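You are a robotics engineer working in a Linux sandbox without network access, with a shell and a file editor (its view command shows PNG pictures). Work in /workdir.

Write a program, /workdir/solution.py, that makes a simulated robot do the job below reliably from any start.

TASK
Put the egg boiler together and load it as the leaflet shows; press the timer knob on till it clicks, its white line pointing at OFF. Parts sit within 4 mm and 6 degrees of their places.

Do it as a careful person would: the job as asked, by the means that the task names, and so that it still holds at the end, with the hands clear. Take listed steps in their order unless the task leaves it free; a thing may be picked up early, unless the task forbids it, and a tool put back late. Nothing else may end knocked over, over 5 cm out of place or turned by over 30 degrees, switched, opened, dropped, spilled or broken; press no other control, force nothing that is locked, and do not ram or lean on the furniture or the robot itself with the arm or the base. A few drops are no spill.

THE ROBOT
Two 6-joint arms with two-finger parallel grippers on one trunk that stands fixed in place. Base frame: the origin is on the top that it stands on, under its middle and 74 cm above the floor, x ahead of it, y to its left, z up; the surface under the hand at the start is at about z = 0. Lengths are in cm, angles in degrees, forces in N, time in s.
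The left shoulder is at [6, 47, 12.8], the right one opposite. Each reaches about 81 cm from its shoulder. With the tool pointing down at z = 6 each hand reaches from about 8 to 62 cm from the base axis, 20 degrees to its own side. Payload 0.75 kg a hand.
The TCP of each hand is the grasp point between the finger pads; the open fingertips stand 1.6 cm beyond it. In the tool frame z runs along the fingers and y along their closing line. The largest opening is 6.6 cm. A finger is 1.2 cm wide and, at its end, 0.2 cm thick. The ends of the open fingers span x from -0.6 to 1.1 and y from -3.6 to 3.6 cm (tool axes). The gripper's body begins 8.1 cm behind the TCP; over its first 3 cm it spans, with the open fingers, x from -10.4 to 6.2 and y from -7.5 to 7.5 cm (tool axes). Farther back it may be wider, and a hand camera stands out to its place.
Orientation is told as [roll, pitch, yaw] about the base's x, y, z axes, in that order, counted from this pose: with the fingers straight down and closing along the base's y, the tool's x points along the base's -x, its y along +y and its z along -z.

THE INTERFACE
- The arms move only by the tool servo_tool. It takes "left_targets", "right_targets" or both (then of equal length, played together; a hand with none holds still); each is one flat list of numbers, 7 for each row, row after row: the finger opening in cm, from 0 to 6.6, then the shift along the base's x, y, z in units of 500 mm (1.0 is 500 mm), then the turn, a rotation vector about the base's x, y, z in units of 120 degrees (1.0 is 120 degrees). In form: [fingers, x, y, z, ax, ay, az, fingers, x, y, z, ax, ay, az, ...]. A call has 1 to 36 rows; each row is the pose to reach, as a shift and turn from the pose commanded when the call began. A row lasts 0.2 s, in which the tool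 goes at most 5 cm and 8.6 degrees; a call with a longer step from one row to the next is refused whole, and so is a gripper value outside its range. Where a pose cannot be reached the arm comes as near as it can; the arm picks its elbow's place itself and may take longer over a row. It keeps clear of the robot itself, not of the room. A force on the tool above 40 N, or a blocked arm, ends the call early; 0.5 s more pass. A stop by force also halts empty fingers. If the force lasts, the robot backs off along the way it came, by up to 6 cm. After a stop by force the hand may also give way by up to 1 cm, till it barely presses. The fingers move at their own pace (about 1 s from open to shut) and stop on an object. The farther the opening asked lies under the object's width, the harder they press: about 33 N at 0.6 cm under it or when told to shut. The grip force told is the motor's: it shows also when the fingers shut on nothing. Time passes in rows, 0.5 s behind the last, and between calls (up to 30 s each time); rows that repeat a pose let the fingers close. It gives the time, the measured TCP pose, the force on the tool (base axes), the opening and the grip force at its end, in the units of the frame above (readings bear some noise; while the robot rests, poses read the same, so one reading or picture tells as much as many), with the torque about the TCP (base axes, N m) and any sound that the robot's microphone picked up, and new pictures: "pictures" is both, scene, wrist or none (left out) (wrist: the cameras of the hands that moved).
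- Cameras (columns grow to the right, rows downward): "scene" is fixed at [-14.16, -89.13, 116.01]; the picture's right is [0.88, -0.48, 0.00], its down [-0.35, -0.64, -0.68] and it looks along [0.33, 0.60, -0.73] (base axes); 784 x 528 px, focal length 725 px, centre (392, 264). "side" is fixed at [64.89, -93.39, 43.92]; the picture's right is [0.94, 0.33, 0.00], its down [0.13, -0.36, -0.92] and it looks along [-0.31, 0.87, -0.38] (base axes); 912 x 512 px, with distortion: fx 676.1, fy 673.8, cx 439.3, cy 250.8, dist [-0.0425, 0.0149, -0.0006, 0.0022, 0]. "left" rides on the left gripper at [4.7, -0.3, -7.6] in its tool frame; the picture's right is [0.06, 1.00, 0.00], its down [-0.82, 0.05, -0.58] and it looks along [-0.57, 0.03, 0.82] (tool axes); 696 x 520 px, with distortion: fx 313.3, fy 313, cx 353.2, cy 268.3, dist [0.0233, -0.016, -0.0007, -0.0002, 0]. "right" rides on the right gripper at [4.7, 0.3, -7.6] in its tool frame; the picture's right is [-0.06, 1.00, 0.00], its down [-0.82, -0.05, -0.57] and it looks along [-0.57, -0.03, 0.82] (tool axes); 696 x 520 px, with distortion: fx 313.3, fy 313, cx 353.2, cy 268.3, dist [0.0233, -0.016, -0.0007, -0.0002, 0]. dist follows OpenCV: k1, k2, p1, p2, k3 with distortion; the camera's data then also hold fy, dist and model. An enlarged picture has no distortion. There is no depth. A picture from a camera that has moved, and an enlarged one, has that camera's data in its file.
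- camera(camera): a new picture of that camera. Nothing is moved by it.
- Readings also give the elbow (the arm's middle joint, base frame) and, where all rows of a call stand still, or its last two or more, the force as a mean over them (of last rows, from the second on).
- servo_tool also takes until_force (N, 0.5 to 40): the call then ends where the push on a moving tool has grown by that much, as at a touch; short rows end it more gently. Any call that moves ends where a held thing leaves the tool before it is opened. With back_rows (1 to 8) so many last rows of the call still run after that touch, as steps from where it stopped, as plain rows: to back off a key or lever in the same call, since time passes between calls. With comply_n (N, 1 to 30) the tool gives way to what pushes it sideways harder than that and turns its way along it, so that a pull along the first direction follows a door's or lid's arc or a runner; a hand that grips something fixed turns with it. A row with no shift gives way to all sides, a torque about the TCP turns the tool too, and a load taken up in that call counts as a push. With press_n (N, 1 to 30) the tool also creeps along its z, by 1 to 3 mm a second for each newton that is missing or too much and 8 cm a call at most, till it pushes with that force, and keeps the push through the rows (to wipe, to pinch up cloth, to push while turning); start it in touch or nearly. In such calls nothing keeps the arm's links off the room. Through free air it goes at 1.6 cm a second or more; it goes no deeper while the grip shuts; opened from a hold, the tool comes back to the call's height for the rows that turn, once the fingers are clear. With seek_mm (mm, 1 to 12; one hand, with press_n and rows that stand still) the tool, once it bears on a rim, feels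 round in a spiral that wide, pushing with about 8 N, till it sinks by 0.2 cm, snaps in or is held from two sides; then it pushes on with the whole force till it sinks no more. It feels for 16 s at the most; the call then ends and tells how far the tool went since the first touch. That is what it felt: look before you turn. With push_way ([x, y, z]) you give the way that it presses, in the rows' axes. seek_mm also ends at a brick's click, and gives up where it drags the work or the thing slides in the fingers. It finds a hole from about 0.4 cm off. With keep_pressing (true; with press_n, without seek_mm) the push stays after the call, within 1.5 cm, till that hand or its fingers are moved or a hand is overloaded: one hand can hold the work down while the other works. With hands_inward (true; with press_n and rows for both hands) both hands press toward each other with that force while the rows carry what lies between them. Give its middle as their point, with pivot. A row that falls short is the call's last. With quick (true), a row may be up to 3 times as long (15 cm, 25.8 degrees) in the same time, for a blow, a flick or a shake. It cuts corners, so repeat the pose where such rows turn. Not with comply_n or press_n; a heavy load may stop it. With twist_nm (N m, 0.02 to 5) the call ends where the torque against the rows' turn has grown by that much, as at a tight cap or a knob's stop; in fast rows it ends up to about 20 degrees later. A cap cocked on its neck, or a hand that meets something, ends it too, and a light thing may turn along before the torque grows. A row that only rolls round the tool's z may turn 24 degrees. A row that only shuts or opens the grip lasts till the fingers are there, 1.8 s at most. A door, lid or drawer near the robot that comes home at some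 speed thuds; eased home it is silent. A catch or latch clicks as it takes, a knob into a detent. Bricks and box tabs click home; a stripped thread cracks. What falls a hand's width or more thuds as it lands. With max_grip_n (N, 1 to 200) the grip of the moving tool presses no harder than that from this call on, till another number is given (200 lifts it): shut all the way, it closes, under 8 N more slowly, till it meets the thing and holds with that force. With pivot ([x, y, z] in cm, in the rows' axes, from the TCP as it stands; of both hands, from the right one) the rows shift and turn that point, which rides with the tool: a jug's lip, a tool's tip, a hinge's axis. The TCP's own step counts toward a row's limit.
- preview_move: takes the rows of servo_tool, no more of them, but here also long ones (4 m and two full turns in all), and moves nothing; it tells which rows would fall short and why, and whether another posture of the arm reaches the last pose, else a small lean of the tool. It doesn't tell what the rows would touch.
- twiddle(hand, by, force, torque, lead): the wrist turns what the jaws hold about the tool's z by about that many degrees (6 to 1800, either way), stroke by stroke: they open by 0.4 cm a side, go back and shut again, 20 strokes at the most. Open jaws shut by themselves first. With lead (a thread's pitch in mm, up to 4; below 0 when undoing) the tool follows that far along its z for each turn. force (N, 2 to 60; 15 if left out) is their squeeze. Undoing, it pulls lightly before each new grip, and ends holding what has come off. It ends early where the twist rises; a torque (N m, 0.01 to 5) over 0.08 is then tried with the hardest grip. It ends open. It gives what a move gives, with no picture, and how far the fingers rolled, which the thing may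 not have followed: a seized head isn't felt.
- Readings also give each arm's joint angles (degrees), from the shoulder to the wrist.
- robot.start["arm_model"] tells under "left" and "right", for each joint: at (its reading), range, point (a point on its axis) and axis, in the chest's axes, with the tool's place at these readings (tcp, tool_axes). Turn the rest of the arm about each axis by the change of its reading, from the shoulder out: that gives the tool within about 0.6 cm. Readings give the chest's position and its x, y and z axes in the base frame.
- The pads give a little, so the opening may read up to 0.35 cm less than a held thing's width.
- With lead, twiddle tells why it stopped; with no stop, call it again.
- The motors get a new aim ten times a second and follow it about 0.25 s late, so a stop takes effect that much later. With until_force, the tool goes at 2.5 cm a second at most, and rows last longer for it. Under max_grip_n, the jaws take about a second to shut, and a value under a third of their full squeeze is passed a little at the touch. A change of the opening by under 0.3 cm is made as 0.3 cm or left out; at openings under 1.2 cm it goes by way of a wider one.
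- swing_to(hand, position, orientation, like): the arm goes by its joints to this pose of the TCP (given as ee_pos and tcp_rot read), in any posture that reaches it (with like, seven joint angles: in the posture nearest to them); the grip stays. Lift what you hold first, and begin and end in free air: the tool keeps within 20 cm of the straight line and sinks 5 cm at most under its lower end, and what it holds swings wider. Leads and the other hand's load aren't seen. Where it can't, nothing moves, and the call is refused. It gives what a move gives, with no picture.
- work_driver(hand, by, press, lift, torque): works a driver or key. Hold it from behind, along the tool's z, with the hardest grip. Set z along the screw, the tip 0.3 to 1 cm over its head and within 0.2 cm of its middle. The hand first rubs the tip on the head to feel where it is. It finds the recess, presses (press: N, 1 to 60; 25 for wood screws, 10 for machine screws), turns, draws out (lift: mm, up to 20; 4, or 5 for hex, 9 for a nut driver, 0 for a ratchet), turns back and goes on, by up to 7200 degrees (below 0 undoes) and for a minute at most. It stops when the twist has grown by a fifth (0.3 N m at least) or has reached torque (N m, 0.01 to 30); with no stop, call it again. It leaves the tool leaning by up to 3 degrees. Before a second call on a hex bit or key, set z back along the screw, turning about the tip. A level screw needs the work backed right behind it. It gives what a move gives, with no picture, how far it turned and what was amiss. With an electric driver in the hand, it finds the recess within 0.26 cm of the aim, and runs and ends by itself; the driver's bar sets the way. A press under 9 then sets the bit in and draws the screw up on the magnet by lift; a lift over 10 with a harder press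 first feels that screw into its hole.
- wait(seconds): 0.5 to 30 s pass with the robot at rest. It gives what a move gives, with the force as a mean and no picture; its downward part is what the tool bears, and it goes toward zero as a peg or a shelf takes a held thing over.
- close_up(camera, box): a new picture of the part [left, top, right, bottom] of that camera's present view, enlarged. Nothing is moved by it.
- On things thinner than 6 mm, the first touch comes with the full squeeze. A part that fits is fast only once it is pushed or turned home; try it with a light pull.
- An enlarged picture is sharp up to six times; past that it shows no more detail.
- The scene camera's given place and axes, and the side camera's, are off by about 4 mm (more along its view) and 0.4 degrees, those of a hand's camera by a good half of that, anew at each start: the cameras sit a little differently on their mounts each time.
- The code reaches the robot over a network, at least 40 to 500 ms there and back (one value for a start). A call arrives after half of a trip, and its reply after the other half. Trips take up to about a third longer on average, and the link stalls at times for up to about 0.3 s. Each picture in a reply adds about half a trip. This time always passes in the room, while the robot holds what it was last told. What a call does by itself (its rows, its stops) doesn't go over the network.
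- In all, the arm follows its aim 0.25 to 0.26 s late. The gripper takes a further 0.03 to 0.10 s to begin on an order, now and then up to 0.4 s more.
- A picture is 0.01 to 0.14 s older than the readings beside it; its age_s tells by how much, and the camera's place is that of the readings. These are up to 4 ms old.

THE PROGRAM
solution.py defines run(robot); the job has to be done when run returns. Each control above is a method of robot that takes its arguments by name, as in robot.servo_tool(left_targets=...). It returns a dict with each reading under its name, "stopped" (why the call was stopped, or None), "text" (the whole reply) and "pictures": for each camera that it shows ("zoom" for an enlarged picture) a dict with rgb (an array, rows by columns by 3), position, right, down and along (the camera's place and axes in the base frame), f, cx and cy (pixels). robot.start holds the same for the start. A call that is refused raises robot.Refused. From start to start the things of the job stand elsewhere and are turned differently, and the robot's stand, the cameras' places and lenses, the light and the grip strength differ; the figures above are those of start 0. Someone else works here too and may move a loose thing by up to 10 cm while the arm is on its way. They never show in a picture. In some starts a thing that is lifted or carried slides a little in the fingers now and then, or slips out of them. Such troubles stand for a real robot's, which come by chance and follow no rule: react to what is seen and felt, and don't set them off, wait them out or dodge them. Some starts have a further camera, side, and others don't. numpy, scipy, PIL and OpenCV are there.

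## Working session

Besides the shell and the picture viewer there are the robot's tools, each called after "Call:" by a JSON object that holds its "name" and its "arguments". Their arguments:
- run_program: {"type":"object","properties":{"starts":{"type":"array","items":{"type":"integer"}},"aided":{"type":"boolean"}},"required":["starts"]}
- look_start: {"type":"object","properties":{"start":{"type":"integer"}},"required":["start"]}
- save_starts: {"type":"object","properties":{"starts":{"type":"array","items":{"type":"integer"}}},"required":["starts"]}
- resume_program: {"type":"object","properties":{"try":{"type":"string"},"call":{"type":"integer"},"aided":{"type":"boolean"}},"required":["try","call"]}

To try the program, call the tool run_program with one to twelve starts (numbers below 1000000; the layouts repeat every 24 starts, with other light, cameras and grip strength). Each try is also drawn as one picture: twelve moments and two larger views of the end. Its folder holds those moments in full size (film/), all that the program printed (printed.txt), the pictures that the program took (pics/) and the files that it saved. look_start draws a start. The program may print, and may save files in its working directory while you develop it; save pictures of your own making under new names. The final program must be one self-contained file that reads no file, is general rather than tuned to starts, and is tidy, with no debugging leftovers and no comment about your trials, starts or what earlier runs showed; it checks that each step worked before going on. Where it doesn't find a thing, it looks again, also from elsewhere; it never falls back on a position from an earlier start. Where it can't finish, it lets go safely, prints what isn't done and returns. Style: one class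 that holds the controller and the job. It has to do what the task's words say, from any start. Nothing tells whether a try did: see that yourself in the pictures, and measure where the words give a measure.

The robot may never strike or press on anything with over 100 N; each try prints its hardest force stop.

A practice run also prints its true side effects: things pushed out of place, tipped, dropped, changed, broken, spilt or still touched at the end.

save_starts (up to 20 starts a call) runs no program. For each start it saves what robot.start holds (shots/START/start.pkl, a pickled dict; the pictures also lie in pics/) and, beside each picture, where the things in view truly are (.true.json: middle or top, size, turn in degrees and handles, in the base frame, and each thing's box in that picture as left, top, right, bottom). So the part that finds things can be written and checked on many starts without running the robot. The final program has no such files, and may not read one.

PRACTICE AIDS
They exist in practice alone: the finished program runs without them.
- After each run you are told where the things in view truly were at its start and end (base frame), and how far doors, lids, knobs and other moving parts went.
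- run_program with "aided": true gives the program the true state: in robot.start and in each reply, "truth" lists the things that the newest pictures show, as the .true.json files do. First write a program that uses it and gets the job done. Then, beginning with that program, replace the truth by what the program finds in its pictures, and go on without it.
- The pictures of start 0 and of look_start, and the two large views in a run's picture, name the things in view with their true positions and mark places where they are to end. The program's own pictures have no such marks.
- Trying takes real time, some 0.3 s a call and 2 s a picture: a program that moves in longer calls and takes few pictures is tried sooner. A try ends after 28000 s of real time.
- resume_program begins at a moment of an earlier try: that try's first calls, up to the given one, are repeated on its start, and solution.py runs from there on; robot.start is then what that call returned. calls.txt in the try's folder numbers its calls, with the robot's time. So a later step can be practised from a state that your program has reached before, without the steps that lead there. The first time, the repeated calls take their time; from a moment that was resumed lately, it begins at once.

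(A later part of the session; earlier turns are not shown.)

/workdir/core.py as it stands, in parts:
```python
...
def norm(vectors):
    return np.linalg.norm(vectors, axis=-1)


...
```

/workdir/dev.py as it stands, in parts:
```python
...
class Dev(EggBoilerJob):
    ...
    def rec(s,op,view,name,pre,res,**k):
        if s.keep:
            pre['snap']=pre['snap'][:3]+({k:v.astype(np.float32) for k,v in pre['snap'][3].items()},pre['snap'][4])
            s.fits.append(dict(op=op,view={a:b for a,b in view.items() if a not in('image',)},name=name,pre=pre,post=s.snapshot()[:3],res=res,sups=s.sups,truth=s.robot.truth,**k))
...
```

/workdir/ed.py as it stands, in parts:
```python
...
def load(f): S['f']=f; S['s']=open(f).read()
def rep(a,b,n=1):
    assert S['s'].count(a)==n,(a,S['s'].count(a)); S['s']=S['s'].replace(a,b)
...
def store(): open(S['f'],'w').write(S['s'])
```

```bash
cd /workdir; sed -n 850,1270p core.py
```

```text
            line = np.r_[waypoints[:1], self.paced(hand, waypoints, 1.5)]
            poses = self.chain(hand, line + self.offset[hand])[-1] @ self.local[hand]
            points, gaps = moved(poses, gripper_cloud(self.opening[hand])), self.room(poses, self.opening[hand])
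            if load:
                carried = moved(poses @ self.local[load], SHAPES[kind_of(load)]["hull"])
                points, gaps = np.hstack([points, carried]), np.minimum(gaps, self.clearance(carried).min(1))
            gaps = np.minimum(gaps, norm(points[:, ::5, None] - other).min((1, 2)) - 8)
            from_ends, lowest = poses[:, None, :3, 3] - ends[:, :3, 3], points[..., 2].min(1)
            wanted = np.minimum(2, (np.minimum(gaps[[0, -1]], 1) - .2 + .25 * norm(from_ends)).min(1))
            floor = np.minimum(11, (lowest[[0, -1]] - .5 + .5 * norm(from_ends[..., :2])).min(1))
            spare = min((gaps - wanted).min(), (lowest - floor).min() / 4)
            if spare > best[0] + .05:
                best = spare, waypoints
            if spare >= 0:
                break
        self.drive(hand, best[1], pace, 2)

    def drive(self, hand, waypoints, pace, rest=1):
        if not self.follow(hand, self.paced(hand, waypoints, pace), rest):
            raise Setback(f"the {hand} arm was stopped: {self.reading['stopped']}")

    def glide(self, hand, T, tolerance=.12, tries=5, pace=1.2):
        """Go straight to a pose, and correct what is left until the tool is within the tolerance."""
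        for _ in range(tries):
            if self.miss(hand, T) > tolerance:
                self.drive(hand, self.straight(hand, self.pose(hand), T), pace)

    def miss(self, hand, T):
        """How far the fingers, or the middle of what they hold, are from where they would be at T."""
        load = self.held(hand)
        point = self.local[load][:, 3] if load else np.array([0, 0, 1, 1])
        return norm(((self.pose(hand) - T) @ point)[:3] * (1, 1, .6))

    def fingers(self, hand, opening, force=200):
        self.opening[hand] = opening
        self.follow(hand, [self.joints[hand]], rest=2, max_grip_n=force)
        return self.reading[hand + "_gripper_width"]

    def park(self, hand):
        side = np.sign(self.shoulder[hand][1])
        T = rigid(self.shoulder[hand] + (20, -4 * side, 15)) @ about(2, -.2 * side) @ about(1, np.pi)
        if self.miss(hand, T) > 3:
            self.travel(hand, T)

    # ------------------------------------------------------------ planning

    def places(self, name):
        """The free places for the part. The one that it is at comes first, then the farthest from the
        arm, which would be hard to fill later."""
        support, places = SEATS[kind_of(name)]
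        at = {n: self.pose(n)[:3, 3] for n in self.known() if kind_of(n) == kind_of(name)}
        side = np.sign(sum(point[1] for n, point in at.items() if n not in self.done))
        shoulder = self.shoulder["left" if side > 0 else "right"]
        return sorted((p for p in moved(self.pose(support), np.array(places, float))
                       if all(norm(p - point) > 2 for n, point in at.items() if n != name)),
                      key=lambda p: (norm(p - at.get(name, 0)) > 2, -norm(p - shoulder)))

    def seats(self, name, place):
        """The poses in which the part may end at that place."""
        turns = SHAPES[kind_of(name)]["turns"] or 36
        poses = self.pose("base") @ about(2, np.arange(turns) * 2 * np.pi / turns)
        poses[:, :3, 3] = place
        return poses

    def stops(self, name):
        """Poses in which the part can be set down to be gripped anew: an egg leaning in a hole of its
        rack, the knob turned round where it stands or before the base, where both hands reach it."""
        T, turns = self.pose(name), about(2, np.arange(0, 360, 20) * DEG)
        if kind_of(name) == "egg":
            leans = DEG * np.array([25, 45, 65, 90])
            leans = leans[(leans < max(lean_of(T) - 15 * DEG, 26 * DEG)) | (lean_of(T) > 75 * DEG)]
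            tilted = along(0, -.5 * np.sin(1.75 * leans)) @ about(1, -leans) @ about(2, -np.arctan2(T[2, 1], T[2, 0]))
            return (rigid(self.places(name))[:, None, None] @ turns[:, None] @ tilted).reshape(-1, 4, 4)
        spots = [T[:3, 3]]
        if name == "knob":
            front = self.pose("base")[:3, 3] + [(-18, 0, 0), (-18, 4, 0), (-18, -4, 0)]
            spots += list(front[self.clearance(front + (0, 0, 1.5), [name]) > 2.5])
        return (rigid(spots)[:, None] @ turns).reshape(-1, 4, 4)

    def grasps(self, name, T):
        """Tool poses in the frame of a part that rests at T, and how much each is disliked. The fingers close
        on the level; so they may take a lying egg askew or by its ends."""
        grip = GRIPS[kind_of(name)]
        frame = along(2, grip.z)
        if kind_of(name) == "egg":
            frame = inv(T) @ rigid((T @ frame)[:3, 3]) @ about(2, np.arctan2(T[1, 2], T[0, 2]))
        leans = np.linspace(-1, 1, 25)
        swing, lean, side = (a.ravel() for a in np.meshgrid(
            np.arange(0, 360, 10) * DEG, leans * (1 + np.abs(leans)) / 2 * grip.lean * DEG, np.unique([grip.r, -grip.r])))
        poses = frame @ about(2, swing) @ along(1, side) @ about(1, np.pi - lean) @ rigid((-.35, 0, grip.reach - 1.6))
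        skew = np.abs(poses[:, 2, 1])
        dislike = 12 * np.minimum(skew, .55) ** 2
        for tried in self.tried:
            apart = norm(turn_of(T @ poses @ inv(tried))) / .4 + norm((T @ poses - tried)[:, :3, 3]) / 4
            dislike += 3 * np.exp(-apart ** 2)
        keep = (skew < .55) | (skew > .93)
        return poses[keep], dislike[keep]

    def awkwardness(self, hand, poses, above, behind):
        """The cost of gripping or letting go at these poses, and of the ways there from above and behind."""
        ways = sum(self.strain(hand, way, True) for way in (along(2, above) @ poses, poses @ along(2, -behind)))
        return self.strain(hand, poses) + .3 * ways + lean_of(poses @ about(1, np.pi)) ** 2 / 2 + 15 * poses[..., 2, 1] ** 2

    def crowding(self, hand, name, T, opening):
        """The cost of a tool pose's nearness to other things, and to the zone round the arm's foot that the
        robot keeps out of."""
        key = hand, opening, (T * 50).round().astype(int).tobytes()
        if key not in self.gaps:
            points = moved(self.chain(hand, self.solve(hand, T))[-1], gripper_cloud(6.6)) - self.shoulder[hand] * (1, 1, 0)
            gap = (norm(np.maximum(np.abs(points) - (3.2, 2.4, 3.9), 0)).min() - 8.3) / 1.3
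            if gap > -.1:
                gap = min(gap, self.room(T, GRIPS[kind_of(name)].width, [name]))
            if gap > -.1:
                gap = min(gap, self.room(T @ along(2, [0, -2, -5]), opening, [name]).min())
            self.gaps[key] = 4 * max(1 - gap, 0) ** 2 + 15 * max(.1 - gap, 0) if gap > -.1 else np.inf
        return self.gaps[key]

    def plans(self, name, T, goals, hands=HANDS, limit=20):
        """Yields (cost, hand, index of the goal, grasp) that take the part from T to a goal, the best first.
        Without T the part is in the hand already."""
        grip, ready = GRIPS[kind_of(name)], []
        grasps, dislike = (inv(self.local[name])[None], 0) if T is None else self.grasps(name, T)
        places = goals[:, None] @ grasps
        cost = np.array([dislike + self.awkwardness(hand, places, grip.above, 4)
                         + (0 if T is None else self.awkwardness(hand, T @ grasps, 3, 6)) for hand in hands])
        for h, goal, grasp in zip(*np.unravel_index(np.argsort(cost, axis=None)[:(cost < limit).sum()], cost.shape)):
            total = cost[h, goal, grasp]
            while ready and ready[0][0] <= total:
                *best, index = heapq.heappop(ready)
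                yield *best, grasps[index]
            if T is not None:
                total += self.crowding(hands[h], name, T @ grasps[grasp], grip.come)
            if total < limit:
                total += self.crowding(hands[h], name, places[goal, grasp], grip.go)
            if total < limit:
                heapq.heappush(ready, (total, hands[h], goal, grasp))
        yield from ((*best, grasps[index]) for *best, index in sorted(ready))

    def route(self, name):
        """The next move for the part: (hand, grasp, stop), with no stop where it goes straight to its seat."""
        seats, stops, self.gaps, weighed = self.seats(name, self.places(name)[0]), self.stops(name), {}, {}
        best = next(((cost, hand, grasp, None) for cost, hand, _, grasp in self.plans(name, self.pose(name), seats)), (np.inf,))
        for cost, hand, k, grasp in self.plans(name, self.pose(name), stops) if best[0] > 4 else ():
            if cost + 3 > best[0] or np.isfinite(list(weighed.values())).sum() > 5:
                break
            if k not in weighed:
                onward = self.seats(name, stops[k, :3, 3]) if kind_of(name) == "egg" else seats
                weighed[k] = next(self.plans(name, stops[k], onward, limit=10), (np.inf,))[0]
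                if cost + weighed[k] + 2 < best[0]:
                    best = cost + weighed[k] + 2, hand, grasp, stops[k]
        if len(best) == 1:
            raise Setback(f"no grasp brings the {name} to its place")
        return best[1:]

    # ------------------------------------------------------------ the job

    def scan(self, camera):
        """Track the loose parts in a whole picture, and search it for those that are missing."""
        view = self.picture(camera)
        for name in sorted(PARTS, key=lambda n: (n not in self.local, "rack" not in n)):
            if name not in self.local:
                if name != "dish" or "base" in self.local:  # the base's bare floor looks like the dish
                    self.discover(view, name)
            elif name in self.known() and not self.parent[name] and self.shown(view, name) > .9:
                before = self.snapshot()
                seen = self.look(camera, name) if kind_of(name) == "egg" else self.track(view, name)
                if seen is False and not self.discover(view, name):
                    self.restore(before)

    def survey(self):
        """Look the table over with both hands, which also calibrates them; each time from other sides."""
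        turn, self.surveys = (0, 30, -30)[self.surveys % 3], self.surveys + 1
        for hand in HANDS:
            self.park(hand)
        for hand in HANDS:
            side = np.sign(self.shoulder[hand][1])
            for x, y, slant, swing in ((37, 0, 25, 15), (27, 22, 5, 0), (23, 38, 0, 45), (46, 36, 15, -45), (44, 16, 25, 0)):
                self.travel(hand, self.viewpoint(hand, np.array([x, y * side, 0]), 38, (slant + abs(turn) / 2) * DEG,
                                                 (swing + turn) * side * DEG))
                if y == 0 and not turn:
                    self.find_fingers(hand)
                self.scan(hand)
            self.park(hand)

    def locate(self, name):
        """Find a part anew: from above its last place and from two sides, then all over the table."""
        if name in self.known():
            near = self.middle(name)
            hand = min(HANDS, key=lambda h: norm(self.pose(h)[:3, 3] - near) + norm(self.shoulder[h] - near))
            near[2] = min(near[2], 6 * (norm(near[:2] - self.middle("base")[:2]) < 12))
            self.forget(name)
            for slant, swing in ((10, 0), (30, 45), (30, -45)):
                self.travel(hand, self.viewpoint(hand, near, 38, slant * DEG, swing * DEG))
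                if self.discover(self.picture(hand), name):
                    return
        self.survey()
        if name not in self.local:
            raise Setback(f"the {name} is nowhere to be seen")

    def watch(self, like, *names):
        """Track parts like this one, and what they are to rest on, with both hands' cameras. Gives
        those that one of them shows."""
        support, seen = SEATS[kind_of(like)][0], set()
        names = list(dict.fromkeys(("base", support, *names)))
        self.unsettle(support, .01 if support == "base" else .06)
        for hand in HANDS:
            view = self.picture(hand, self.hull(*names))
            seen |= {name for name in names if view and self.track(view, name)}
        return seen

    def look_out(self, hand, name, span, slant):
        T = self.viewpoint(hand, np.mean(moved(self.pose(SEATS[kind_of(name)][0]), np.array(SEATS[kind_of(name)][1])), 0)
                           + (0, 0, 2), span, slant * DEG)
        if self.miss(hand, T) > 4:
            self.travel(hand, T)

    def approach(self, name):
        """Bring a hand before the part, planning anew until a close look bears the plan out. The other
        hand stands by to watch the boiler."""
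        for _ in range(5):
            hand, grasp, stop = self.route(name)
            self.hand, planned = hand, self.pose(name)
            self.tried.append(planned @ grasp)
            if planned[1, 3] * np.sign(self.shoulder[hand][1]) > -6:
                self.look_out(other_of(hand), name, 36, 55)
            else:
                self.park(other_of(hand))
            self.travel(hand, planned @ grasp @ along(2, -6))
            self.unsettle(name, .1)
            if not self.look(hand, name):
                self.locate(name)
            elif norm(turn_of(inv(planned) @ self.pose(name))) < 8 * DEG and norm((planned - self.pose(name))[:3, 3]) < 1.5:
                return hand, grasp, stop
            else:
                self.tried.pop()
        raise Setback(f"the {name} is not seen from close by")

    def gripping(self, hand, name):
        over = self.reading[hand + "_gripper_width"] - GRIPS[kind_of(name)].width
        return -.6 < over < (1.7 if kind_of(name) == "egg" else .6)

    def pick(self, name, hand, grasp):
        """Take the part up with this grasp and learn how it lies in the fingers."""
        grip = GRIPS[kind_of(name)]
        self.opening[hand] = grip.come
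        self.begun.add(name)
        self.glide(hand, self.pose(name) @ grasp @ along(2, -2.5), .25)
        self.unsettle(name, .05)
        if not self.look(hand, name):
            raise Setback(f"the {name} is not where it was")
        self.glide(hand, self.pose(name) @ grasp)
        if self.miss(hand, self.pose(name) @ grasp) > .5:
            raise Setback(f"the hand does not get to the {name}")
        self.fingers(hand, 0, grip.force)
        if not self.gripping(hand, name):
            raise Setback(f"the fingers missed the {name}")
        T = self.source = self.pose(name)
        T = self.pose(hand) @ along(1, -(inv(self.pose(hand)) @ T @ grasp)[1, 3]) @ inv(self.pose(hand)) @ T
        self.put(name, T, hand, 3 * DEG, .15, grasp[:3, 3])
        self.votes.pop(name, None)
        if not self.fast(name):
            self.glide(hand, along(2, 3) @ self.pose(hand), 1)
        if not self.look(hand, name):
            raise Setback(f"the {name} is not seen in the fingers")

    def place(self, name, hand, stop):
        """Carry the held part to its seat, or to a stop on the way there, and let go of it."""
        grip, support = GRIPS[kind_of(name)], SEATS[kind_of(name)][0]
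        goals, self.gaps = self.seats(name, self.places(name)[0]) if stop is None else stop[None], {}
        plan = next(self.plans(name, None, goals, [hand]), None)
        if not plan:
            raise Setback(f"the {name} cannot be brought to its place")
        seat, pressed = inv(self.pose(support)) @ goals[plan[2]], name == "knob" and stop is None

        def aim(height):
            return along(2, height) @ self.pose(support) @ seat @ inv(self.local[name])

        def check():
            """Tells how far the part's highest corner is over its place."""
            self.unsettle(name, .05)
            seen = self.watch(name, name)
            if name not in seen or not self.gripping(hand, name):
                raise Setback(f"the {name} is not seen in the fingers")
            if not seen & {"base", support}:
                raise Setback("the boiler is not where it was")
            return (self.hull(name) - moved(self.pose(support) @ seat, SHAPES[kind_of(name)]["hull"]))[:, 2].max()

        def lower():
            self.glide(hand, aim(grip.enters + 1), .3, 1, .6)
            check()
            self.glide(hand, aim(grip.enters), .1, 5, .6)
            self.glide(hand, aim(.1), 0, 1, .6)
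            if pressed:
                self.press(hand, 6)
            return check() < (.4 if pressed else .55)

        if not self.fast(name):
            self.travel(hand, aim(grip.above), 3)
            check()
            if not any(lower() for _ in range(4)):
                raise Setback(f"the {name} does not go in")
        if pressed:
            for force in (12, 18, 25, 33, 38):
                if not self.clicked:
                    self.press(hand, force)
            check()
        self.glide(hand, aim(0), .07 if kind_of(name) in ("egg", "knob") else .12, 4, .6)
        self.put(name, self.pose(support) @ seat, support, 2 * DEG, (.2, .2, .1))
        if kind_of(name) == "egg":
            self.put(name, self.pose(name), support, (.1, .1, .01), .06 if stop is None else .3, (0, 0, -.65))
            self.votes[name] = 6. * (AXES @ self.pose(name)[:3, 2] < .9)
        self.let_go(hand, max(grip.go, self.reading[hand + "_gripper_width"] + .5))

    def press(self, hand, force):
        self.follow(hand, [self.joints[hand]] * 10, press_n=force, push_way=[0, 0, -1])

    def fast(self, name):
        """Whether this is the knob and has clicked on, so that it may be turned but not lifted."""
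        return name == "knob" and self.clicked

    def let_go(self, hand, opening):
        self.fingers(hand, min(opening, 6.6))
        self.glide(hand, self.pose(hand) @ along(2, -4), 1, 2)
        self.opening[hand] = 6.6

    def put_back(self, hand):
        """After a setback, set down what is still held where it came from, and draw the hand back."""
        name = self.held(hand)
        if name and self.gripping(hand, name) and not self.fast(name):
            self.glide(hand, along(2, 2) @ self.pose(hand), 1, 1)
            self.travel(hand, along(2, 3) @ self.source @ inv(self.local[name]), 3)
            self.glide(hand, along(2, .2) @ self.source @ inv(self.local[name]), .2, 2, .6)
        if name:
            self.put_loose(name, self.pose(name))
        if self.opening[hand] < 6.6:
            self.let_go(hand, GRIPS[kind_of(name)].come if name else self.reading[hand + "_gripper_width"] + 2)

    def move(self, name):
        """Bring the part to its place, or a step nearer to it, and see where it has come to rest."""
        hand, grasp, stop = self.approach(name)
        self.pick(name, hand, grasp)
        self.place(name, hand, stop)
        self.review(name, hand)

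    def review(self, name, hand):
        """Look at the boiler and the parts of this kind on it, from further sides if one doesn't show."""
        names = [n for n in self.known() if kind_of(n) == kind_of(name) and self.parent[n]]
        for other in names:
            if other != name:
                self.loosen(other, (.03, .03, 0), .01, (0, 0, -.65))
        unseen = ["base", *names]
        for span, slant in ((28, 30), (34, 55), (32, 5)):
            if unseen:
                self.look_out(hand, name, span, slant)
                seen = self.watch(name, *names)
                unseen = [n for n in unseen if n not in seen]
        for other in unseen:
            self.locate(other)

    def recover(self, name):
        """After a setback, free the hand and see where the part and the boiler are."""
        self.put_back(self.hand)
        if "base" not in self.local:
            self.locate("base")
        self.locate(name)
        self.review(name, self.hand)

    def misfit(self, name):
        """How far the part is from its place, where 1 is the 4 mm or 6 degrees that are allowed."""
        if name not in self.known() or self.parent[name] in (None, *HANDS) or name == "knob" and not self.clicked:
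            return np.inf
        T, seats = self.pose(name), self.seats(name, self.places(name)[0])
        turn = norm(turn_of(inv(T) @ seats)).min() if SHAPES[kind_of(name)]["turns"] else lean_of(inv(seats[0]) @ T)
        middle = moved(seats[0], SHAPES[kind_of(name)]["middle"][None])[0]
        return max(norm(self.middle(name) - middle) / .4, turn / (6 * DEG))

    def install(self, kind):
        """Seat all the parts of one kind. The margin asked for shrinks with each further try. Eggs that
        lie come first, while there is room to raise them."""
        names = [name for name in PARTS if kind_of(name) == kind]
        tries, troubled, self.tried = dict.fromkeys(names, 0), None, []
        while True:
            self.done -= set(names)
            self.done |= {n for n in names if self.misfit(n) < min(.4 + .15 * tries[n], .9)}
            left = [n for n in names if n not in self.done]
            if not troubled and not left:
                return
            name = troubled or max(left, key=lambda n: 99 if n not in self.known() else
                                   50 * (lean_of(self.pose(n)) > .3) - norm(self.middle(n) - self.middle("base")))
            tries[name] += 1
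            if tries[name] > 10:
                self.done.discard(name)
                raise Setback(f"the {name} could not be seated")
            try:
                if troubled or name not in self.known():
                    self.recover(name)
                else:
                    self.move(name)
                troubled = None
            except (Setback, self.robot.Refused) as setback:
                print(f"Trying again: {setback}.")
                troubled = name

    def assemble(self):
        for kind in SEATS:
            if not any(kind_of(name) == kind for name in self.done):
                self.install(kind)

    def run(self):
        for step in (self.survey, self.assemble, lambda: self.put_back(self.hand), *(partial(self.park, h) for h in HANDS)):
            try:
                step()
            except (Setback, self.robot.Refused) as setback:
                print(f"Stopping: {setback}.")
        left = [name for name in PARTS[1:] if name not in self.done]
        print("Not in place: " + ", ".join(left) + "." if left else "The egg boiler is put together and loaded.")


def run(robot):
    EggBoilerJob(robot).run()
```

```bash
cd /workdir; cat dev.py; cat ed.py; cat summ.py; cat x1.py
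```

```text
import sys, os, pickle, time, traceback
sys.path.insert(0,'/workdir')
from core import *
import core
np.set_printoptions(suppress=True,precision=2,linewidth=170)
NAMES={'egg boiler base':'base','water dish':'dish','red egg rack':'egg rack','white cup rack':'cup rack','poaching cup':'cup','timer knob':'knob','steam ring':'ring','boiler lid':'lid','white egg':'egg'}
def truth_mid(t):
    return np.array(t['centre'],float)
class Rec:
    """records replies (pictures by index) so that a run can be replayed offline"""
    def __init__(s,robot): s._r=robot; s.start=robot.start; s.Refused=robot.Refused; s.calls=[]; s.nz=0; s.truth=robot.start.get('truth'); s.t={}; s.alltruth={}
    def __getattr__(s,k):
        f=getattr(s._r,k)
        def g(**kw):
            t=time.time(); r=f(**kw); s.t[k]=s.t.get(k,0)+time.time()-t
            d={a:b for a,b in r.items() if a!='pictures'}; d['pictures']={a:{x:y for x,y in p.items() if x!='rgb'} for a,p in r.get('pictures',{}).items()}
            if 'zoom' in d['pictures']: d['nz']=s.nz; s.nz+=1
            if r.get('truth'): s.truth=r['truth']; s.alltruth.update({(t['name'],tuple(np.round(t['centre']))):t for t in s.truth})
            s.calls.append((k,kw,d)); return r
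        return g
class Dev(EggBoilerJob):
    depth=0; fits=None; keep=True
    def __init__(s,robot):
        s.fits=[]; super().__init__(robot)
    def log(s,*a): print('[%d z%d]'%(len(s.robot.calls)+getattr(s.robot,'base',0),s.robot.nz-1),*a)
    def state(s): return dict(more=dict(begun=set(s.begun),done=set(s.done)),snap=s.snapshot(),joints=dict(s.joints),reading={k:v for k,v in s.reading.items() if k not in('pictures','text','arm_model')})
    def err(s,name):
        if not s.robot.truth or name not in s.local or name in HANDS: return ''
        m=s.middle(name); c=[t for t in s.robot.truth if NAMES.get(t['name'])==kind_of(name)]
        if not c: return 'no truth'
        t=min(c,key=lambda t:norm(truth_mid(t)-m)); T=s.pose(name); tilt=np.degrees(np.arccos(np.clip(T[2,2],-1,1)))
        if name=='cup rack': m=moved(T,np.array([[0,0,2.3]]))[0]
        if name=='knob': m=moved(T,np.array([[0,0,.9]]))[0]
        if name=='base': m=moved(T,np.array([[2.5,0,3.9]]))[0]
        if kind_of(name)=='cup': m=moved(T,np.array([[0,0,1.4]]))[0]
        o='err %s tilt %.1f/%s'%(m-truth_mid(t),tilt,t['tilt']); n=SHAPES[kind_of(name)]['turns']
        if n: p=360/n; o+=' yaw %.1f'%((np.degrees(np.arctan2(T[1,0],T[0,0]))-(t['yaw']-90)+p/2)%p-p/2)
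        return o
    def picture(s,*a,**k):
        v=super().picture(*a,**k)
        if v: v['nz']=s.robot.nz-1
        return v
    def fit(s,view,name,*a,**k):
        r=super().fit(view,name,*a,**k); s.sup=r; s.sups=getattr(s,"sups",[])+[None if r is None else round(float(r),2)]
        return r
    def rec(s,op,view,name,pre,res,**k):
        if s.keep:
            pre['snap']=pre['snap'][:3]+({k:v.astype(np.float32) for k,v in pre['snap'][3].items()},pre['snap'][4])
            s.fits.append(dict(op=op,view={a:b for a,b in view.items() if a not in('image',)},name=name,pre=pre,post=s.snapshot()[:3],res=res,sups=s.sups,truth=s.robot.truth,**k))
    def track(s,view,name):
        pre=s.state(); s.sups=[]; r=super().track(view,name)
        if r is not None: s.log('track',view['frame'][:5]+str(view['nz']),name,r,s.sups,s.err(name)); s.rec('track',view,name,pre,r)
        return r
    def find(s,view,name,*a,**k):
        pre=s.state(); s.sups=[]; r=super().find(view,name,*a,**k)
        if r or s.sups and max(x or 0 for x in s.sups)>.3: s.log('find',view['frame'][:5]+str(view['nz']),name,r,s.sups,s.err(name))
        s.rec('find',view,name,pre,r,args=a)
        return r
    def find_fingers(s,hand):
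        T=s.local[hand+' camera']; r=super().find_fingers(hand); D=s.local[hand+' camera']
        s.log('fingers',hand,r,round(s.sup,2),D[:3,3]-T[:3,3],np.degrees(turn_of(D@inv(T)))); return r
    def rel(s,name,ref='base'):
        D=inv(s.pose(ref))@s.pose(name); return '%s in %s %s turn %s'%(name,ref,D[:3,3],np.degrees(turn_of(D)) if SHAPES[kind_of(name)]['turns'] else D[:2,2]*57.3)
    def follow(s,hand,path,*a,**k):
        r=super().follow(hand,path,*a,**k); extra=[l for l in s.reading['text'].split('\n') if l and not l.startswith(('left_','right_','chest','clock','truth','left j','right j'))]
        if not r or extra: s.log('FOLLOW',r,extra)
        return r
    def glide(s,hand,T,*a,**k):
        s.misses=[]; r=super().glide(hand,T,*a,**k); D=T@inv(s.pose(hand))
        s.log('glide',a,np.array([m for m,p in zip(s.misses,[None]+s.misses) if m!=p]),'left',(T-s.pose(hand))[:3,3],np.degrees(turn_of(D)),'F',s.reading[hand+'_force']); return r
    def miss(s,hand,T):
        r=super().miss(hand,T); s.misses=getattr(s,'misses',[])+[r]; return r
    def travel(s,hand,T,*a,**k):
        t=s.reading['clock']; t0=time.process_time(); r=super().travel(hand,T,*a,**k); s.log('travel',hand,T[:3,3],'q',np.degrees(s.joints[hand]).round(),'miss',(T-s.pose(hand))[:3,3],'%.1fs cpu %.1f'%(s.reading['clock']-t,time.process_time()-t0)); return r
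    def fingers(s,hand,*a,**k):
        r=super().fingers(hand,*a,**k); s.log('fingers',a,r,s.reading[hand+'_finger_force']); return r
    def route(s,name):
        r=super().route(name); A=s.pose(name)@r[1]; s.grasp=r[1]; s.log('ROUTE',name,r[0],'z',A[:3,2],'y',A[:3,1],'stop' if r[2] is not None else '',s.middle(name)); return r
    def look(s,camera,*names,**k):
        r=super().look(camera,*names,**k); n=names[-1]
        if n in s.local and s.parent[n] in HANDS:
            D=s.local[n]@s.grasp; s.log('  in hand: shift',D[:3,3],'turn',np.degrees(turn_of(D)),'|',s.rel(n))
        elif n in s.local and s.parent[n]: s.log('  placed:',s.rel(n))
        return r
    def survey(s):
        super().survey()
        for n in PARTS:
            if n not in s.local: s.log('MISSING',n)
    def watch(s,like,*names):
        r=super().watch(like,*names)
        for n in names:
            if s.parent[n] in HANDS:
                D=s.local[n]@s.grasp; s.log('  in hand: shift',D[:3,3],'turn',np.degrees(turn_of(D)),'|',s.rel(n),s.true(n))
            else: s.log('  placed:',s.rel(n),'misfit %.2f'%s.misfit(n),s.true(n))
        return r
    def true(s,n):
        t=s.robot.truth
        if not t: return ''
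        s.base_t=next((x for x in t if x['name']=='egg boiler base'),getattr(s,'base_t',None)); c=[x for x in t if NAMES.get(x['name'])==kind_of(n)]
        if not c or not s.base_t: return ''
        x=min(c,key=lambda x:norm(truth_mid(x)-s.middle(n))); B=rigid(s.base_t['centre'])@about(2,(s.base_t['yaw']-90)*DEG)@rigid((-2.5,0,-3.9))
        return 'TRUE %s tilt %s yaw %s'%(moved(inv(B),truth_mid(x)[None])[0],x['tilt'],(x['yaw']-s.base_t['yaw']+180)%360-180)
    def locate(s,name): s.log('LOCATE',name); return super().locate(name)
    def move(s,name): s.log('MOVE',name); return super().move(name)
    def install(s,name):
        d={k:v for k,v in s.__dict__.items() if k not in('robot','fits')}; d['reading']={k:v for k,v in s.reading.items() if k!='pictures'}
        n=len(s.robot.calls)+s.robot.base
        if CK: pickle.dump(d,open('ck_%d.pkl'%n,'wb'))
        s.log('INSTALL',name,'call',n,'clock',s.reading['clock']); r=super().install(name)
        for m in s.known():
            if kind_of(m)==name: s.log('DONE',s.rel(m),'misfit %.2f'%s.misfit(m),s.true(m))
CK=True
def go(robot,cls=Dev,main=None,resume=None):
    rec=Rec(robot); t=time.time(); rec.base=0
    if resume:
        import glob
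        d=glob.glob('/workdir/runs/%03d_*'%resume[0])[0]; job=cls.__new__(cls); job.__dict__.update(pickle.load(open(d+'/ck_%d.pkl'%resume[1],'rb'))); job.robot=rec; job.fits=[]; rec.base=resume[1]
        rec.start=pickle.load(open(d+'/rec.pkl','rb'))['start']; job.note(robot.start) if 'left_ee_pos' in robot.start else 0
        main=main or cls.run; job.survey=lambda:job.__dict__.pop("survey")
    else: job=cls(rec)
    try: (main or cls.run)(job)
    except Exception: traceback.print_exc(file=sys.stdout)
    print('offsets',{h:np.degrees(job.offset[h]) for h in HANDS})
    st=rec.start
    pickle.dump(dict(start=st,calls=rec.calls,fits=job.fits,end=job.state()),open('rec.pkl','wb'))
    print('real %.0f s'%(time.time()-t),{k:round(v) for k,v in rec.t.items()})
    print(' '*2000)
"""tiny edit helpers: from ed import *; load('core.py'); rep(a,b); swap(start,end,new); store()"""
S={}
def load(f): S['f']=f; S['s']=open(f).read()
def rep(a,b,n=1):
    assert S['s'].count(a)==n,(a,S['s'].count(a)); S['s']=S['s'].replace(a,b)
def swap(start,end,new):
    s=S['s']; assert s.count(start)==1,(start,s.count(start)); i=s.index(start); k=s.index(end,i); S['s']=s[:i]+new+s[k:]
def store(): open(S['f'],'w').write(S['s'])
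# summ.py RUN : per kind supports, last error of each part
import numpy as np,sys,glob,re,collections
for d in sorted(glob.glob('runs/%03d_*'%int(sys.argv[1]))):
    L=open(d+'/printed.txt').read().split('\n'); print('==',d)
    last={}; sup=collections.defaultdict(list)
    for l in L:
        m=re.match(r'\[(\d+) z(\d+)\] (track|find) \w+ ?(\d*) +(.*?) (True|False) (\[.*?\])(.*)',l)
        if m:
            v=[x for x in eval(m[7]) if x is not None]
            sup[m[5]].append(('f' if m[3]=='find' else '')+('' if m[6]=='True' else '!')+'%d'%(100*(v[-1] if m[3]=='track' and m[6]=='True' else max(v)))+('@z'+m[4] if m[6]=='False' else ''))
            if m[6]=='True': last[m[5]]=m[8]
        elif 'MISSING' in l or 'Error' in l: print(l)
    for n in sorted(sup): print(' %-8s'%n,last.get(n,'').replace(' err ',''),'|',' '.join(sup[n]))
from dev import *
import re
def main(job):
    rng=np.random.default_rng(int(abs(job.robot.start['left_ee_pos'][0])*1000)); out=[]
    for h in HANDS: job.park(h)
    h='left'
    while len(out)<500:
        a=rng.uniform(-80,10)*DEG; r=rng.uniform(11,19); p=job.shoulder[h]+(r*np.cos(a),r*np.sin(a),0); p[2]=rng.uniform(2.3,4.5)
        T=rigid(p)@about(2,rng.uniform(0,6.3))@about(1,np.pi-rng.uniform(-60,60)*DEG)
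        A=rigid(6*np.array([np.cos(a),np.sin(a),0.3]))@T
        if not np.isfinite(job.strain(h,T)+job.strain(h,A)) or job.room(T,6.6)<.1: continue
        w=job.straight(h,A,T); w=np.array([np.interp(np.linspace(0,6,19),np.arange(7),c) for c in w.T]).T
        if np.abs(np.diff(w,axis=0)).max()>.3: continue
        line=np.r_[np.linspace(job.joints[h],w[0],17),w[1:]]
        P=job.chain(h,line)[-1]; tv=turn_of(P@inv(P[0]))
        for i in range(1,len(tv)):
            alt=tv[i]-2*np.pi*unit(tv[i])
            if norm(alt-tv[i-1])<norm(tv[i]-tv[i-1]): tv[i]=alt
        op=rng.choice([6.6,6.6,4.3])
        rows=np.c_[np.full(len(P)-1,op),(P[1:,:3,3]-P[0,:3,3])/50,tv[1:]/(120*DEG)]
        try: t=job.robot.preview_move(left_targets=rows.ravel().tolist())['text']
        except job.robot.Refused as e: t='REF '+str(e)
        out.append((line[1:],t,op))
    pickle.dump(out,open('prev.pkl','wb'))
```

```bash
cd /workdir; grep -l "left the tool" runs/*/printed.txt; grep -n -B12 -A25 "left the tool" runs/015_start22/printed.txt | cut -c1-260 | head -90
```

```text
runs/015_start22/printed.txt
runs/018_start10/printed.txt
182-[110 z50]   placed: dish in base [-0.02  0.05  3.99] turn [-0.15  0.13] misfit 0.14 TRUE [-0.1   0.04  4.8 ] tilt 0 yaw -145.0
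183-[110 z50] DONE dish in base [-0.02  0.05  3.99] turn [-0.15  0.13] misfit 0.14 TRUE [-0.1   0.04  4.8 ] tilt 0 yaw -145.0
184-[110 z50] INSTALL egg rack call 110 clock 209.9
185-[110 z50] MOVE egg rack
186-[110 z50] ROUTE egg rack left z [ 0.18 -0.3  -0.94] y [0.86 0.5  0.01]  [29.38 14.77  3.32]
187-[111 z50] travel right [ 26.14 -22.22  26.85] q [ 51. -21. 110.   0.  51.  -8.] miss [ 0.24  0.09 -0.32] 3.9s cpu 0.0
188-[112 z50] travel left [28.24 16.6  12.04] q [-53.   6. 109.  -3.  45.   7.] miss [ 0.38 -0.22  0.29] 2.4s cpu 0.0
189-[113 z51] track left 51 egg rack True [0.89] err [ 0.06  0.19 -0.03] tilt 0.2/0 yaw -0.1
190-[115 z51] glide (0.25,) [2.39 0.5  0.1 ] left [-0.01 -0.08  0.08] [-0.2  -0.25 -0.08] F [-3.7, 6.2, -1.4]
191-[116 z52] track left 52 egg rack True [0.91] err [ 0.06  0.19 -0.02] tilt 0.2/0 yaw -0.1
192-[117 z52] glide () [1.64 0.05] left [ 0.04 -0.04  0.01] [-0.03  0.08 -0.04] F [0.6, 0.5, 3.6]
193-[118 z52] fingers (0, 200) 1.48 25.7
194:[119 z52] FOLLOW False ['stopped in row 6 (left hand): the held thing left the tool; the commanded pose is now the measured one']
195:Trying again: the left arm was stopped: stopped in row 6 (left hand): the held thing left the tool; the commanded pose is now the measured one.
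196-[120 z52] fingers (6.6,) 6.6 0.0
197-[121 z52] glide (1, 2) [2.66 0.1 ] left [-0.08  0.06  0.01] [-0.01  0.43  0.18] F [0.0, -1.9, -5.4]
198-[121 z52] LOCATE egg rack
199-[122 z52] travel left [27.71 16.79 29.29] q [-55.  21.  55.   1. 110.  -3.] miss [-0.37  0.3   0.22] 2.9s cpu 0.0
200-[123 z53] find left 53 egg rack True [0.95, 0.12, 0.0, 0.18, 0.15, 0.23, 0.08] err [ 0.17  0.14 -0.09] tilt 0.5/0 yaw -0.0
201-[124 z54] find left 54 egg rack True [0.95, 0.9] err [0.16 0.17 0.02] tilt 0.3/0 yaw 0.3
202-[125 z54] travel left [34.21  1.94 26.25] q [-58.  36.  42.   0.  84.  -3.] miss [-0.21  0.24  0.9 ] 4.7s cpu 0.0
203-[126 z55] track left 55 base True [0.8] err [ 0.25  0.09 -0.  ] tilt 0.0/0 yaw -0.7
204-[127 z56] track right56 base True [0.69] err [ 0.26  0.11 -0.  ] tilt 0.0/0 yaw -0.7
205-[127 z56] MOVE egg rack
206-[127 z56] ROUTE egg rack left z [ 0.18 -0.3  -0.94] y [0.86 0.5  0.  ]  [29.31 14.53  3.42]
207-[128 z56] travel left [28.19 16.39 12.14] q [-53.   7. 107.  -3.  45.   6.] miss [-0.04  0.18  0.07] 4.4s cpu 0.0
208-[129 z57] track left 57 egg rack True [0.9] err [0.07 0.14 0.02] tilt 0.3/0 yaw -0.0
209-[130 z57] glide (0.25,) [2.16 0.17] left [ 0.02 -0.04  0.27] [-0.11 -0.19  0.08] F [0.5, -1.5, 4.0]
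210-[131 z58] track left 58 egg rack True [0.9] err [0.06 0.13 0.04] tilt 0.3/0 yaw -0.1
211-[135 z58] glide () [1.54 0.22 0.18 0.16 0.07] left [ 0.03 -0.04 -0.09] [-0.    0.13  0.03] F [0.7, -2.0, -4.4]
212-[136 z58] fingers (0, 200) 1.48 26.1
213-[137 z58] glide (1,) [1.8  0.16] left [ 0.06 -0.1   0.02] [-0.33 -0.22 -0.09] F [0.1, 0.1, -5.9]
214-[138 z59] track left 59 egg rack True [0.9] err [0.1  0.19 0.08] tilt 0.2/0 yaw 0.1
215-[138 z59]   in hand: shift [0.06 0.01 0.14] turn [ 0.17  0.33 -0.1 ] | egg rack in base [  8.83 -20.77   3.88] turn [  0.15   0.26 177.74]
216-[139 z59] travel left [38.92 -5.66 16.35] q [-58.  58.  23.   1.  79.  -3.] miss [-0.21  0.22  1.06] 4.5s cpu 0.1
217-[140 z60] track left 60 base True [0.73] err [ 0.26  0.11 -0.  ] tilt 0.0/0 yaw -0.7
218-[140 z60] track left 60 egg rack True [0.85] err [0.13 0.13 0.06] tilt 0.8/1 yaw -0.4
219-[141 z61] track right61 base True [0.65] err [ 0.27  0.1  -0.  ] tilt 0.0/0 yaw -0.7
220-[141 z61] track right61 egg rack True [0.81] err [0.16 0.04 0.01] tilt 1.2/1 yaw -0.5
```

```bash
cd /workdir; grep -n -B22 -A12 "left the tool" runs/018_start10/printed.txt | cut -c1-300 | head -70; ls runs/018_start10
```

```text
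339-[237 z95] fingers (5.4,) 5.41 0.1
340-[238 z95] glide (1, 2) [3.33 0.19] left [ 0.16 -0.03 -0.14] [-0.16 -0.07 -0.24] F [10.7, 7.3, -1.2]
341-[239 z95] travel right [37.12 -7.85 29.53] q [53. 35. 33. -4. 98.  0.] miss [ 0.02 -0.45 -0.35] 4.0s cpu 0.0
342-[240 z96] track left 96 base True [0.73] err [ 0.42  0.37 -0.02] tilt 0.1/0 yaw -0.0
343-[240 z96] track left 96 egg rack True [0.7] err [0.31 0.37 0.01] tilt 0.1/0 yaw 1.0
344-[240 z96] track left 96 egg 4 True [0.81] err [0.33 0.37 0.06] tilt 1.2/0
345-[241 z97] track right97 base True [0.73] err [ 0.42  0.37 -0.02] tilt 0.1/0 yaw -0.0
346-[241 z97] track right97 egg rack True [0.7] err [0.31 0.36 0.01] tilt 0.1/0 yaw 1.0
347-[241 z97] track right97 egg 4 True [0.92] err [0.35 0.32 0.02] tilt 0.2/0
348-[241 z97]   placed: egg 4 in base [-2.98  3.13  9.25] turn [ 0.11 -0.27] misfit 0.15 TRUE [-3.05  3.1   9.2 ] tilt 0 yaw -138.0
349-[241 z97] MOVE egg 3
350-[241 z97] ROUTE egg 3 left z [ 0.18 -0.47 -0.86] y [-0.93 -0.36  0.  ]  [33.93 48.86  2.41]
351-[242 z97] travel right [ 28.77 -18.53  29.2 ] q [ 53. -12. 100.  -3.  54.   2.] miss [ 0.15 -0.18  0.78] 5.6s cpu 0.0
352-[244 z97] travel left [32.69 52.08  8.08] q [ 30.   5. 121. -30.  64. -64.] miss [ 0.5   0.19 -0.3 ] 7.9s cpu 0.0
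353-[245 z98] track left 98 egg 3 True [0.89] err [-0.28  0.33  0.1 ] tilt 87.3/88
354-[246 z98] glide (0.25,) [2.92 0.05] left [-0.04  0.01 -0.05] [0.19 0.02 0.06] F [1.3, 3.0, 4.8]
355-[247 z99] track left 99 egg 3 True [0.88] err [-0.27  0.3   0.08] tilt 87.6/88
356-[251 z99] glide () [1.86 0.13 0.2  0.14 0.05] left [-0.04  0.03 -0.05] [-0.33 -0.   -0.02] F [-5.9, -0.6, 1.1]
357-[252 z99] fingers (0, 10) 4.1 9.4
358-[253 z99] glide (1,) [1.8  0.04] left [-0.01  0.04 -0.02] [-0.12  0.11  0.12] F [-1.5, -0.3, -7.0]
359-[254 z100] track left 100 egg 3 True [0.68] err [-0.24  0.25  0.1 ] tilt 87.7/87
360-[254 z100]   in hand: shift [-0.03  0.    0.05] turn [-0.    0.37  0.04] | egg 3 in base [  6.84 -50.39   5.18] turn [ 19.14 -53.96]
361:[255 z100] FOLLOW False ['heard: crash', 'stopped in row 5 (left hand): the held thing left the tool; the commanded pose is now the measured one']
362:Trying again: the left arm was stopped: stopped in row 5 (left hand): the held thing left the tool; the commanded pose is now the measured one.
363-[256 z100] fingers (6.5,) 6.46 0.1
364-[257 z100] glide (1, 2) [2.73 0.13] left [0.08 0.11 0.04] [-0.08  0.03 -0.16] F [-1.0, -1.2, -6.4]
365-[257 z100] LOCATE egg 3
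366-[258 z100] travel left [33.17 47.78 29.24] q [  2.   0.  78.   0. 107.   1.] miss [-0.3  -0.25 -0.32] 4.8s cpu 0.0
367-[259 z101] find left 101 egg 3 False [0.35, 0.3, 0.39, 0.48, 0.34, 0.28, 0.3, 0.23] 
368-[260 z101] travel left [26.97 38.97 26.69] q [-37. -16.  98.  17.  95. -80.] miss [ 0.05  0.12 -0.5 ] 4.9s cpu 0.0
369-[261 z102] find left 102 egg 3 False [0.37, 0.41, 0.41, 0.34, 0.35, 0.26, 0.28, 0.34, 0.18, 0.18] 
370-[262 z102] travel left [26.78 56.2  26.69] q [ 36. -15.  99. -14.  94.  78.] miss [-0.12  0.12  0.38] 6.7s cpu 0.0
371-[263 z103] find left 103 egg 3 False [0.3, 0.34, 0.36, 0.35, 0.29, 0.32, 0.42, 0.42, 0.33, 0.25] 
372-[264 z103] travel left [25.99 42.98 27.79] q [-12. -17.  96.   1. 100.   0.] miss [-0.02 -0.19  0.06] 4.9s cpu 0.0
373-[265 z103] travel right [ 25.99 -43.02  27.79] q [ 13. -17.  97.  -3. 102.   2.] miss [ 0.19 -0.3   0.03] 3.6s cpu 0.0
374-[266 z103] travel left [20.74  3.49 24.17] q [-82.  25.  63.  25.  84. -71.] miss [-0.07  0.31  0.96] 4.1s cpu 0.0
calls.txt
ck_123.pkl
ck_155.pkl
ck_44.pkl
ck_93.pkl
film
film.png
pics
printed.txt
rec.pkl
solution.py
```

```bash
cd /workdir; cat > /tmp/e.py <<'EOF'
from ed import *
load('dev.py')
rep("""d=glob.glob('/workdir/runs/%03d_*'%resume[0])[0];""","""d='/workdir/runs/'+resume[0];""")
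store()
EOF
PYTHONPATH=/workdir python3 /tmp/e.py
cat > solution.py <<'EOF'
import pickle
def run(robot):
    calls=pickle.load(open('/workdir/runs/018_start10/rec.pkl','rb'))['calls']
    for k in (252,253,255):
        n,kw,r=calls[k-1]; kw=dict(kw)
        if 'max_grip_n' in kw: kw['max_grip_n']=200
        r=getattr(robot,n)(**kw); print(k,r['left_ee_pos'],r['left_gripper_width'],r['left_finger_force'],r.get('heard'),r['stopped'])
EOF
sed -n 248,256p runs/018_start10/calls.txt | cut -c1-200
```

```text
248 479.9 s servo_tool
249 481.2 s servo_tool
250 482.6 s servo_tool
251 483.9 s servo_tool
252 487.2 s servo_tool
253 489.3 s servo_tool
254 489.8 s close_up
255 493.3 s servo_tool
256 495.6 s servo_tool
```

Call:
{"name": "resume_program", "arguments": {"try": "018_start10", "call": 251, "aided": true}}

```text
start 10: the program ran to its end; ended at 491 s after 3 calls; force stops 0; side effects: eb egg1 broken; picture: runs/019_start10/film.png
truly, at the start (base frame, cm): egg boiler base middle [38.9, -1.9, 3.9], turned -91.0 degrees; water dish middle [26.5, -38.5, 1.6], turned -90.0 degrees; red egg rack middle [29.1, 19.6, 3.4], turned -91.0 degrees; white egg middle [18.8, 44.6, 2.0], turned -110.0 degrees; white egg middle [34.2, 48.4, 2.2], turned -154.0 degrees; white egg middle [25.1, 33.7, 4.3], turned -91.0 degrees; white egg middle [31.9, 33.6, 4.3], turned -91.0 degrees; steam ring middle [50.9, 43.7, 3.9], turned 77.0 degrees; white cup rack middle [28.4, -20.3, 3.1], turned -90.0 degrees; poaching cup middle [43.3, 20.9, 2.2], turned -91.0 degrees; poaching cup middle [49.8, 15.3, 2.2], turned -91.0 degrees; boiler lid middle [53.6, -34.9, 5.0], turned 100.0 degrees; timer knob middle [39.9, -15.5, 1.7], turned -107.0 degrees; red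 napkin middle [30.8, -57.2, 2.1], its own corners [[31.3, -55.2, 0.1], [40.4, -59.6, 0.2], [37.1, -49.0, 0.1], [20.7, -53.4, 0.1]], 33% lying open; green drying board middle [36.6, -28.5, 0.4], turned -90.0 degrees; green drying board middle [37.4, 28.0, 1.2], turned -91.0 degrees
truly, at the end (base frame, cm): egg boiler base middle [38.7, -2.1, 3.9], turned -89.0 degrees; water dish middle [41.3, -2.1, 4.8], turned -99.0 degrees; red egg rack middle [41.2, -2.0, 9.6], turned -91.0 degrees; white egg middle [44.3, -5.1, 9.2], turned 133.0 degrees; white egg middle [-820.9, -7.3, -6073.6], turned -122.0 degrees; white egg middle [25.1, 33.7, 4.3], turned -91.0 degrees; white egg middle [31.9, 33.6, 4.3], turned -91.0 degrees; steam ring middle [50.9, 43.7, 3.9], turned 77.0 degrees; white cup rack middle [28.4, -20.3, 3.1], turned -90.0 degrees; poaching cup middle [43.3, 20.9, 2.2], turned -91.0 degrees; poaching cup middle [49.8, 15.3, 2.2], turned -91.0 degrees; boiler lid middle [53.6, -34.9, 5.0], turned 100.0 degrees; timer knob middle [30.5, -2.2, 3.9], turned -92.0 degrees; green drying board middle [37.4, 28.0, 1.2], turned -91.0 degrees; green drying board middle [36.6, -28.5, 0.4], turned -90.0 degrees
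252 [33.7, 48.82, 2.51] 4.06 32.9 None None
253 [33.73, 48.79, 5.45] 4.06 32.8 None None
255 [36.01, 47.55, 12.51] 0.0 25.4 crash stopped in row 6 (left hand): the held thing left the tool; the commanded pose is now the measured one
```

```bash
cd /workdir; python3 - <<'EOF'
import re,glob,numpy as np
for d in sorted(glob.glob('runs/01[5-8]_*')):
    prev=None
    for l in open(d+'/printed.txt'):
        if 'fingers (0' in l: prev=None
        m=re.search(r'in hand: shift \[(.*?)\] turn \[(.*?)\] \| (.*?) in base',l)
        if m:
            v=np.array(m[1].split()+m[2].split(),float)
            if prev is not None and (np.linalg.norm(v[:3]-prev[:3])>.3 or np.linalg.norm(v[3:]-prev[3:])>5): print(d[5:],l.split(']')[0],m[3],prev,'->',v)
            prev=v
EOF
```

```text
015_start20 [101 z48 dish [ 0.06 -0.1   0.15  0.23  0.4   0.05] -> [ 0.03 -0.02  0.51  3.8   0.04  0.05]
015_start3 [63 z38 knob [-0.22  0.01 -0.03  0.9   2.05 -0.39] -> [ 0.05  0.   -0.33  0.16  0.71 -1.1 ]
015_start7 [105 z46 knob [-0.21  0.06 -0.02  0.79  4.39 -1.93] -> [-0.22 -0.02 -0.05 -2.63  8.31 -6.05]
015_start7 [131 z55 knob [-0.15  0.07  0.06  0.94  4.65 -2.21] -> [-0.14 -0.01  0.04 -2.01  7.67 -5.43]
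018_start10 [140 z62 egg rack [ 0.   -0.   -0.04 -0.27 -0.14  0.73] -> [-0.08 -0.24  0.39  0.07  0.34  1.33]
018_start10 [143 z64 egg rack [-0.08 -0.24  0.39  0.07  0.34  1.33] -> [-0.03 -0.01  0.02 -0.27  0.17  0.81]
018_start12 [160 z75 egg 2 [ 0.03  0.    0.1   0.35  2.02 -0.65] -> [ 0.   -0.37  0.16  2.88  3.06 -1.86]
018_start12 [163 z77 egg 2 [ 0.   -0.37  0.16  2.88  3.06 -1.86] -> [ 0.01 -0.01  0.15  0.02  2.97 -0.14]
018_start12 [169 z79 egg 2 [ 0.01 -0.01  0.15  0.02  2.97 -0.14] -> [ 0.09 -0.08  0.39  4.87  5.12 -1.98]
018_start17 [285 z116 egg 1 [0.01 0.01 0.02 0.01 0.45 0.04] -> [ 0.07 -0.07  0.18 10.24  4.2  -0.64]
018_start17 [290 z118 egg 1 [ 0.07 -0.07  0.18 10.24  4.2  -0.64] -> [-0.03  0.01  0.08  0.23  0.9   0.52]
018_start3 [60 z36 knob [-0.12  0.   -0.14  0.63  1.82 -0.31] -> [ 0.17 -0.   -0.46  0.08  0.69 -0.78]
018_start3 [165 z75 egg 4 [ 0.04  0.04 -0.01 -0.09 -0.12  0.24] -> [ 0.15 -0.01  0.63 -0.32  0.16  0.38]
018_start3 [168 z77 egg 4 [ 0.15 -0.01  0.63 -0.32  0.16  0.38] -> [ 0.17  0.15 -0.05 -0.07  0.27  0.28]
018_start5 [261 z106 egg 3 [-0.06  0.24 -0.03 -0.39 -1.19 -1.02] -> [-0.18  0.33  0.11  4.48  1.08  1.98]
018_start5 [323 z128 egg 1 [-0.03 -0.    0.04 -0.2  -0.14 -0.23] -> [-0.2   0.5  -0.1   1.72 -1.09  0.78]
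018_start5 [326 z130 egg 1 [-0.2   0.5  -0.1   1.72 -1.09  0.78] -> [-0.12  0.    0.2  -0.96  2.82  0.42]
```

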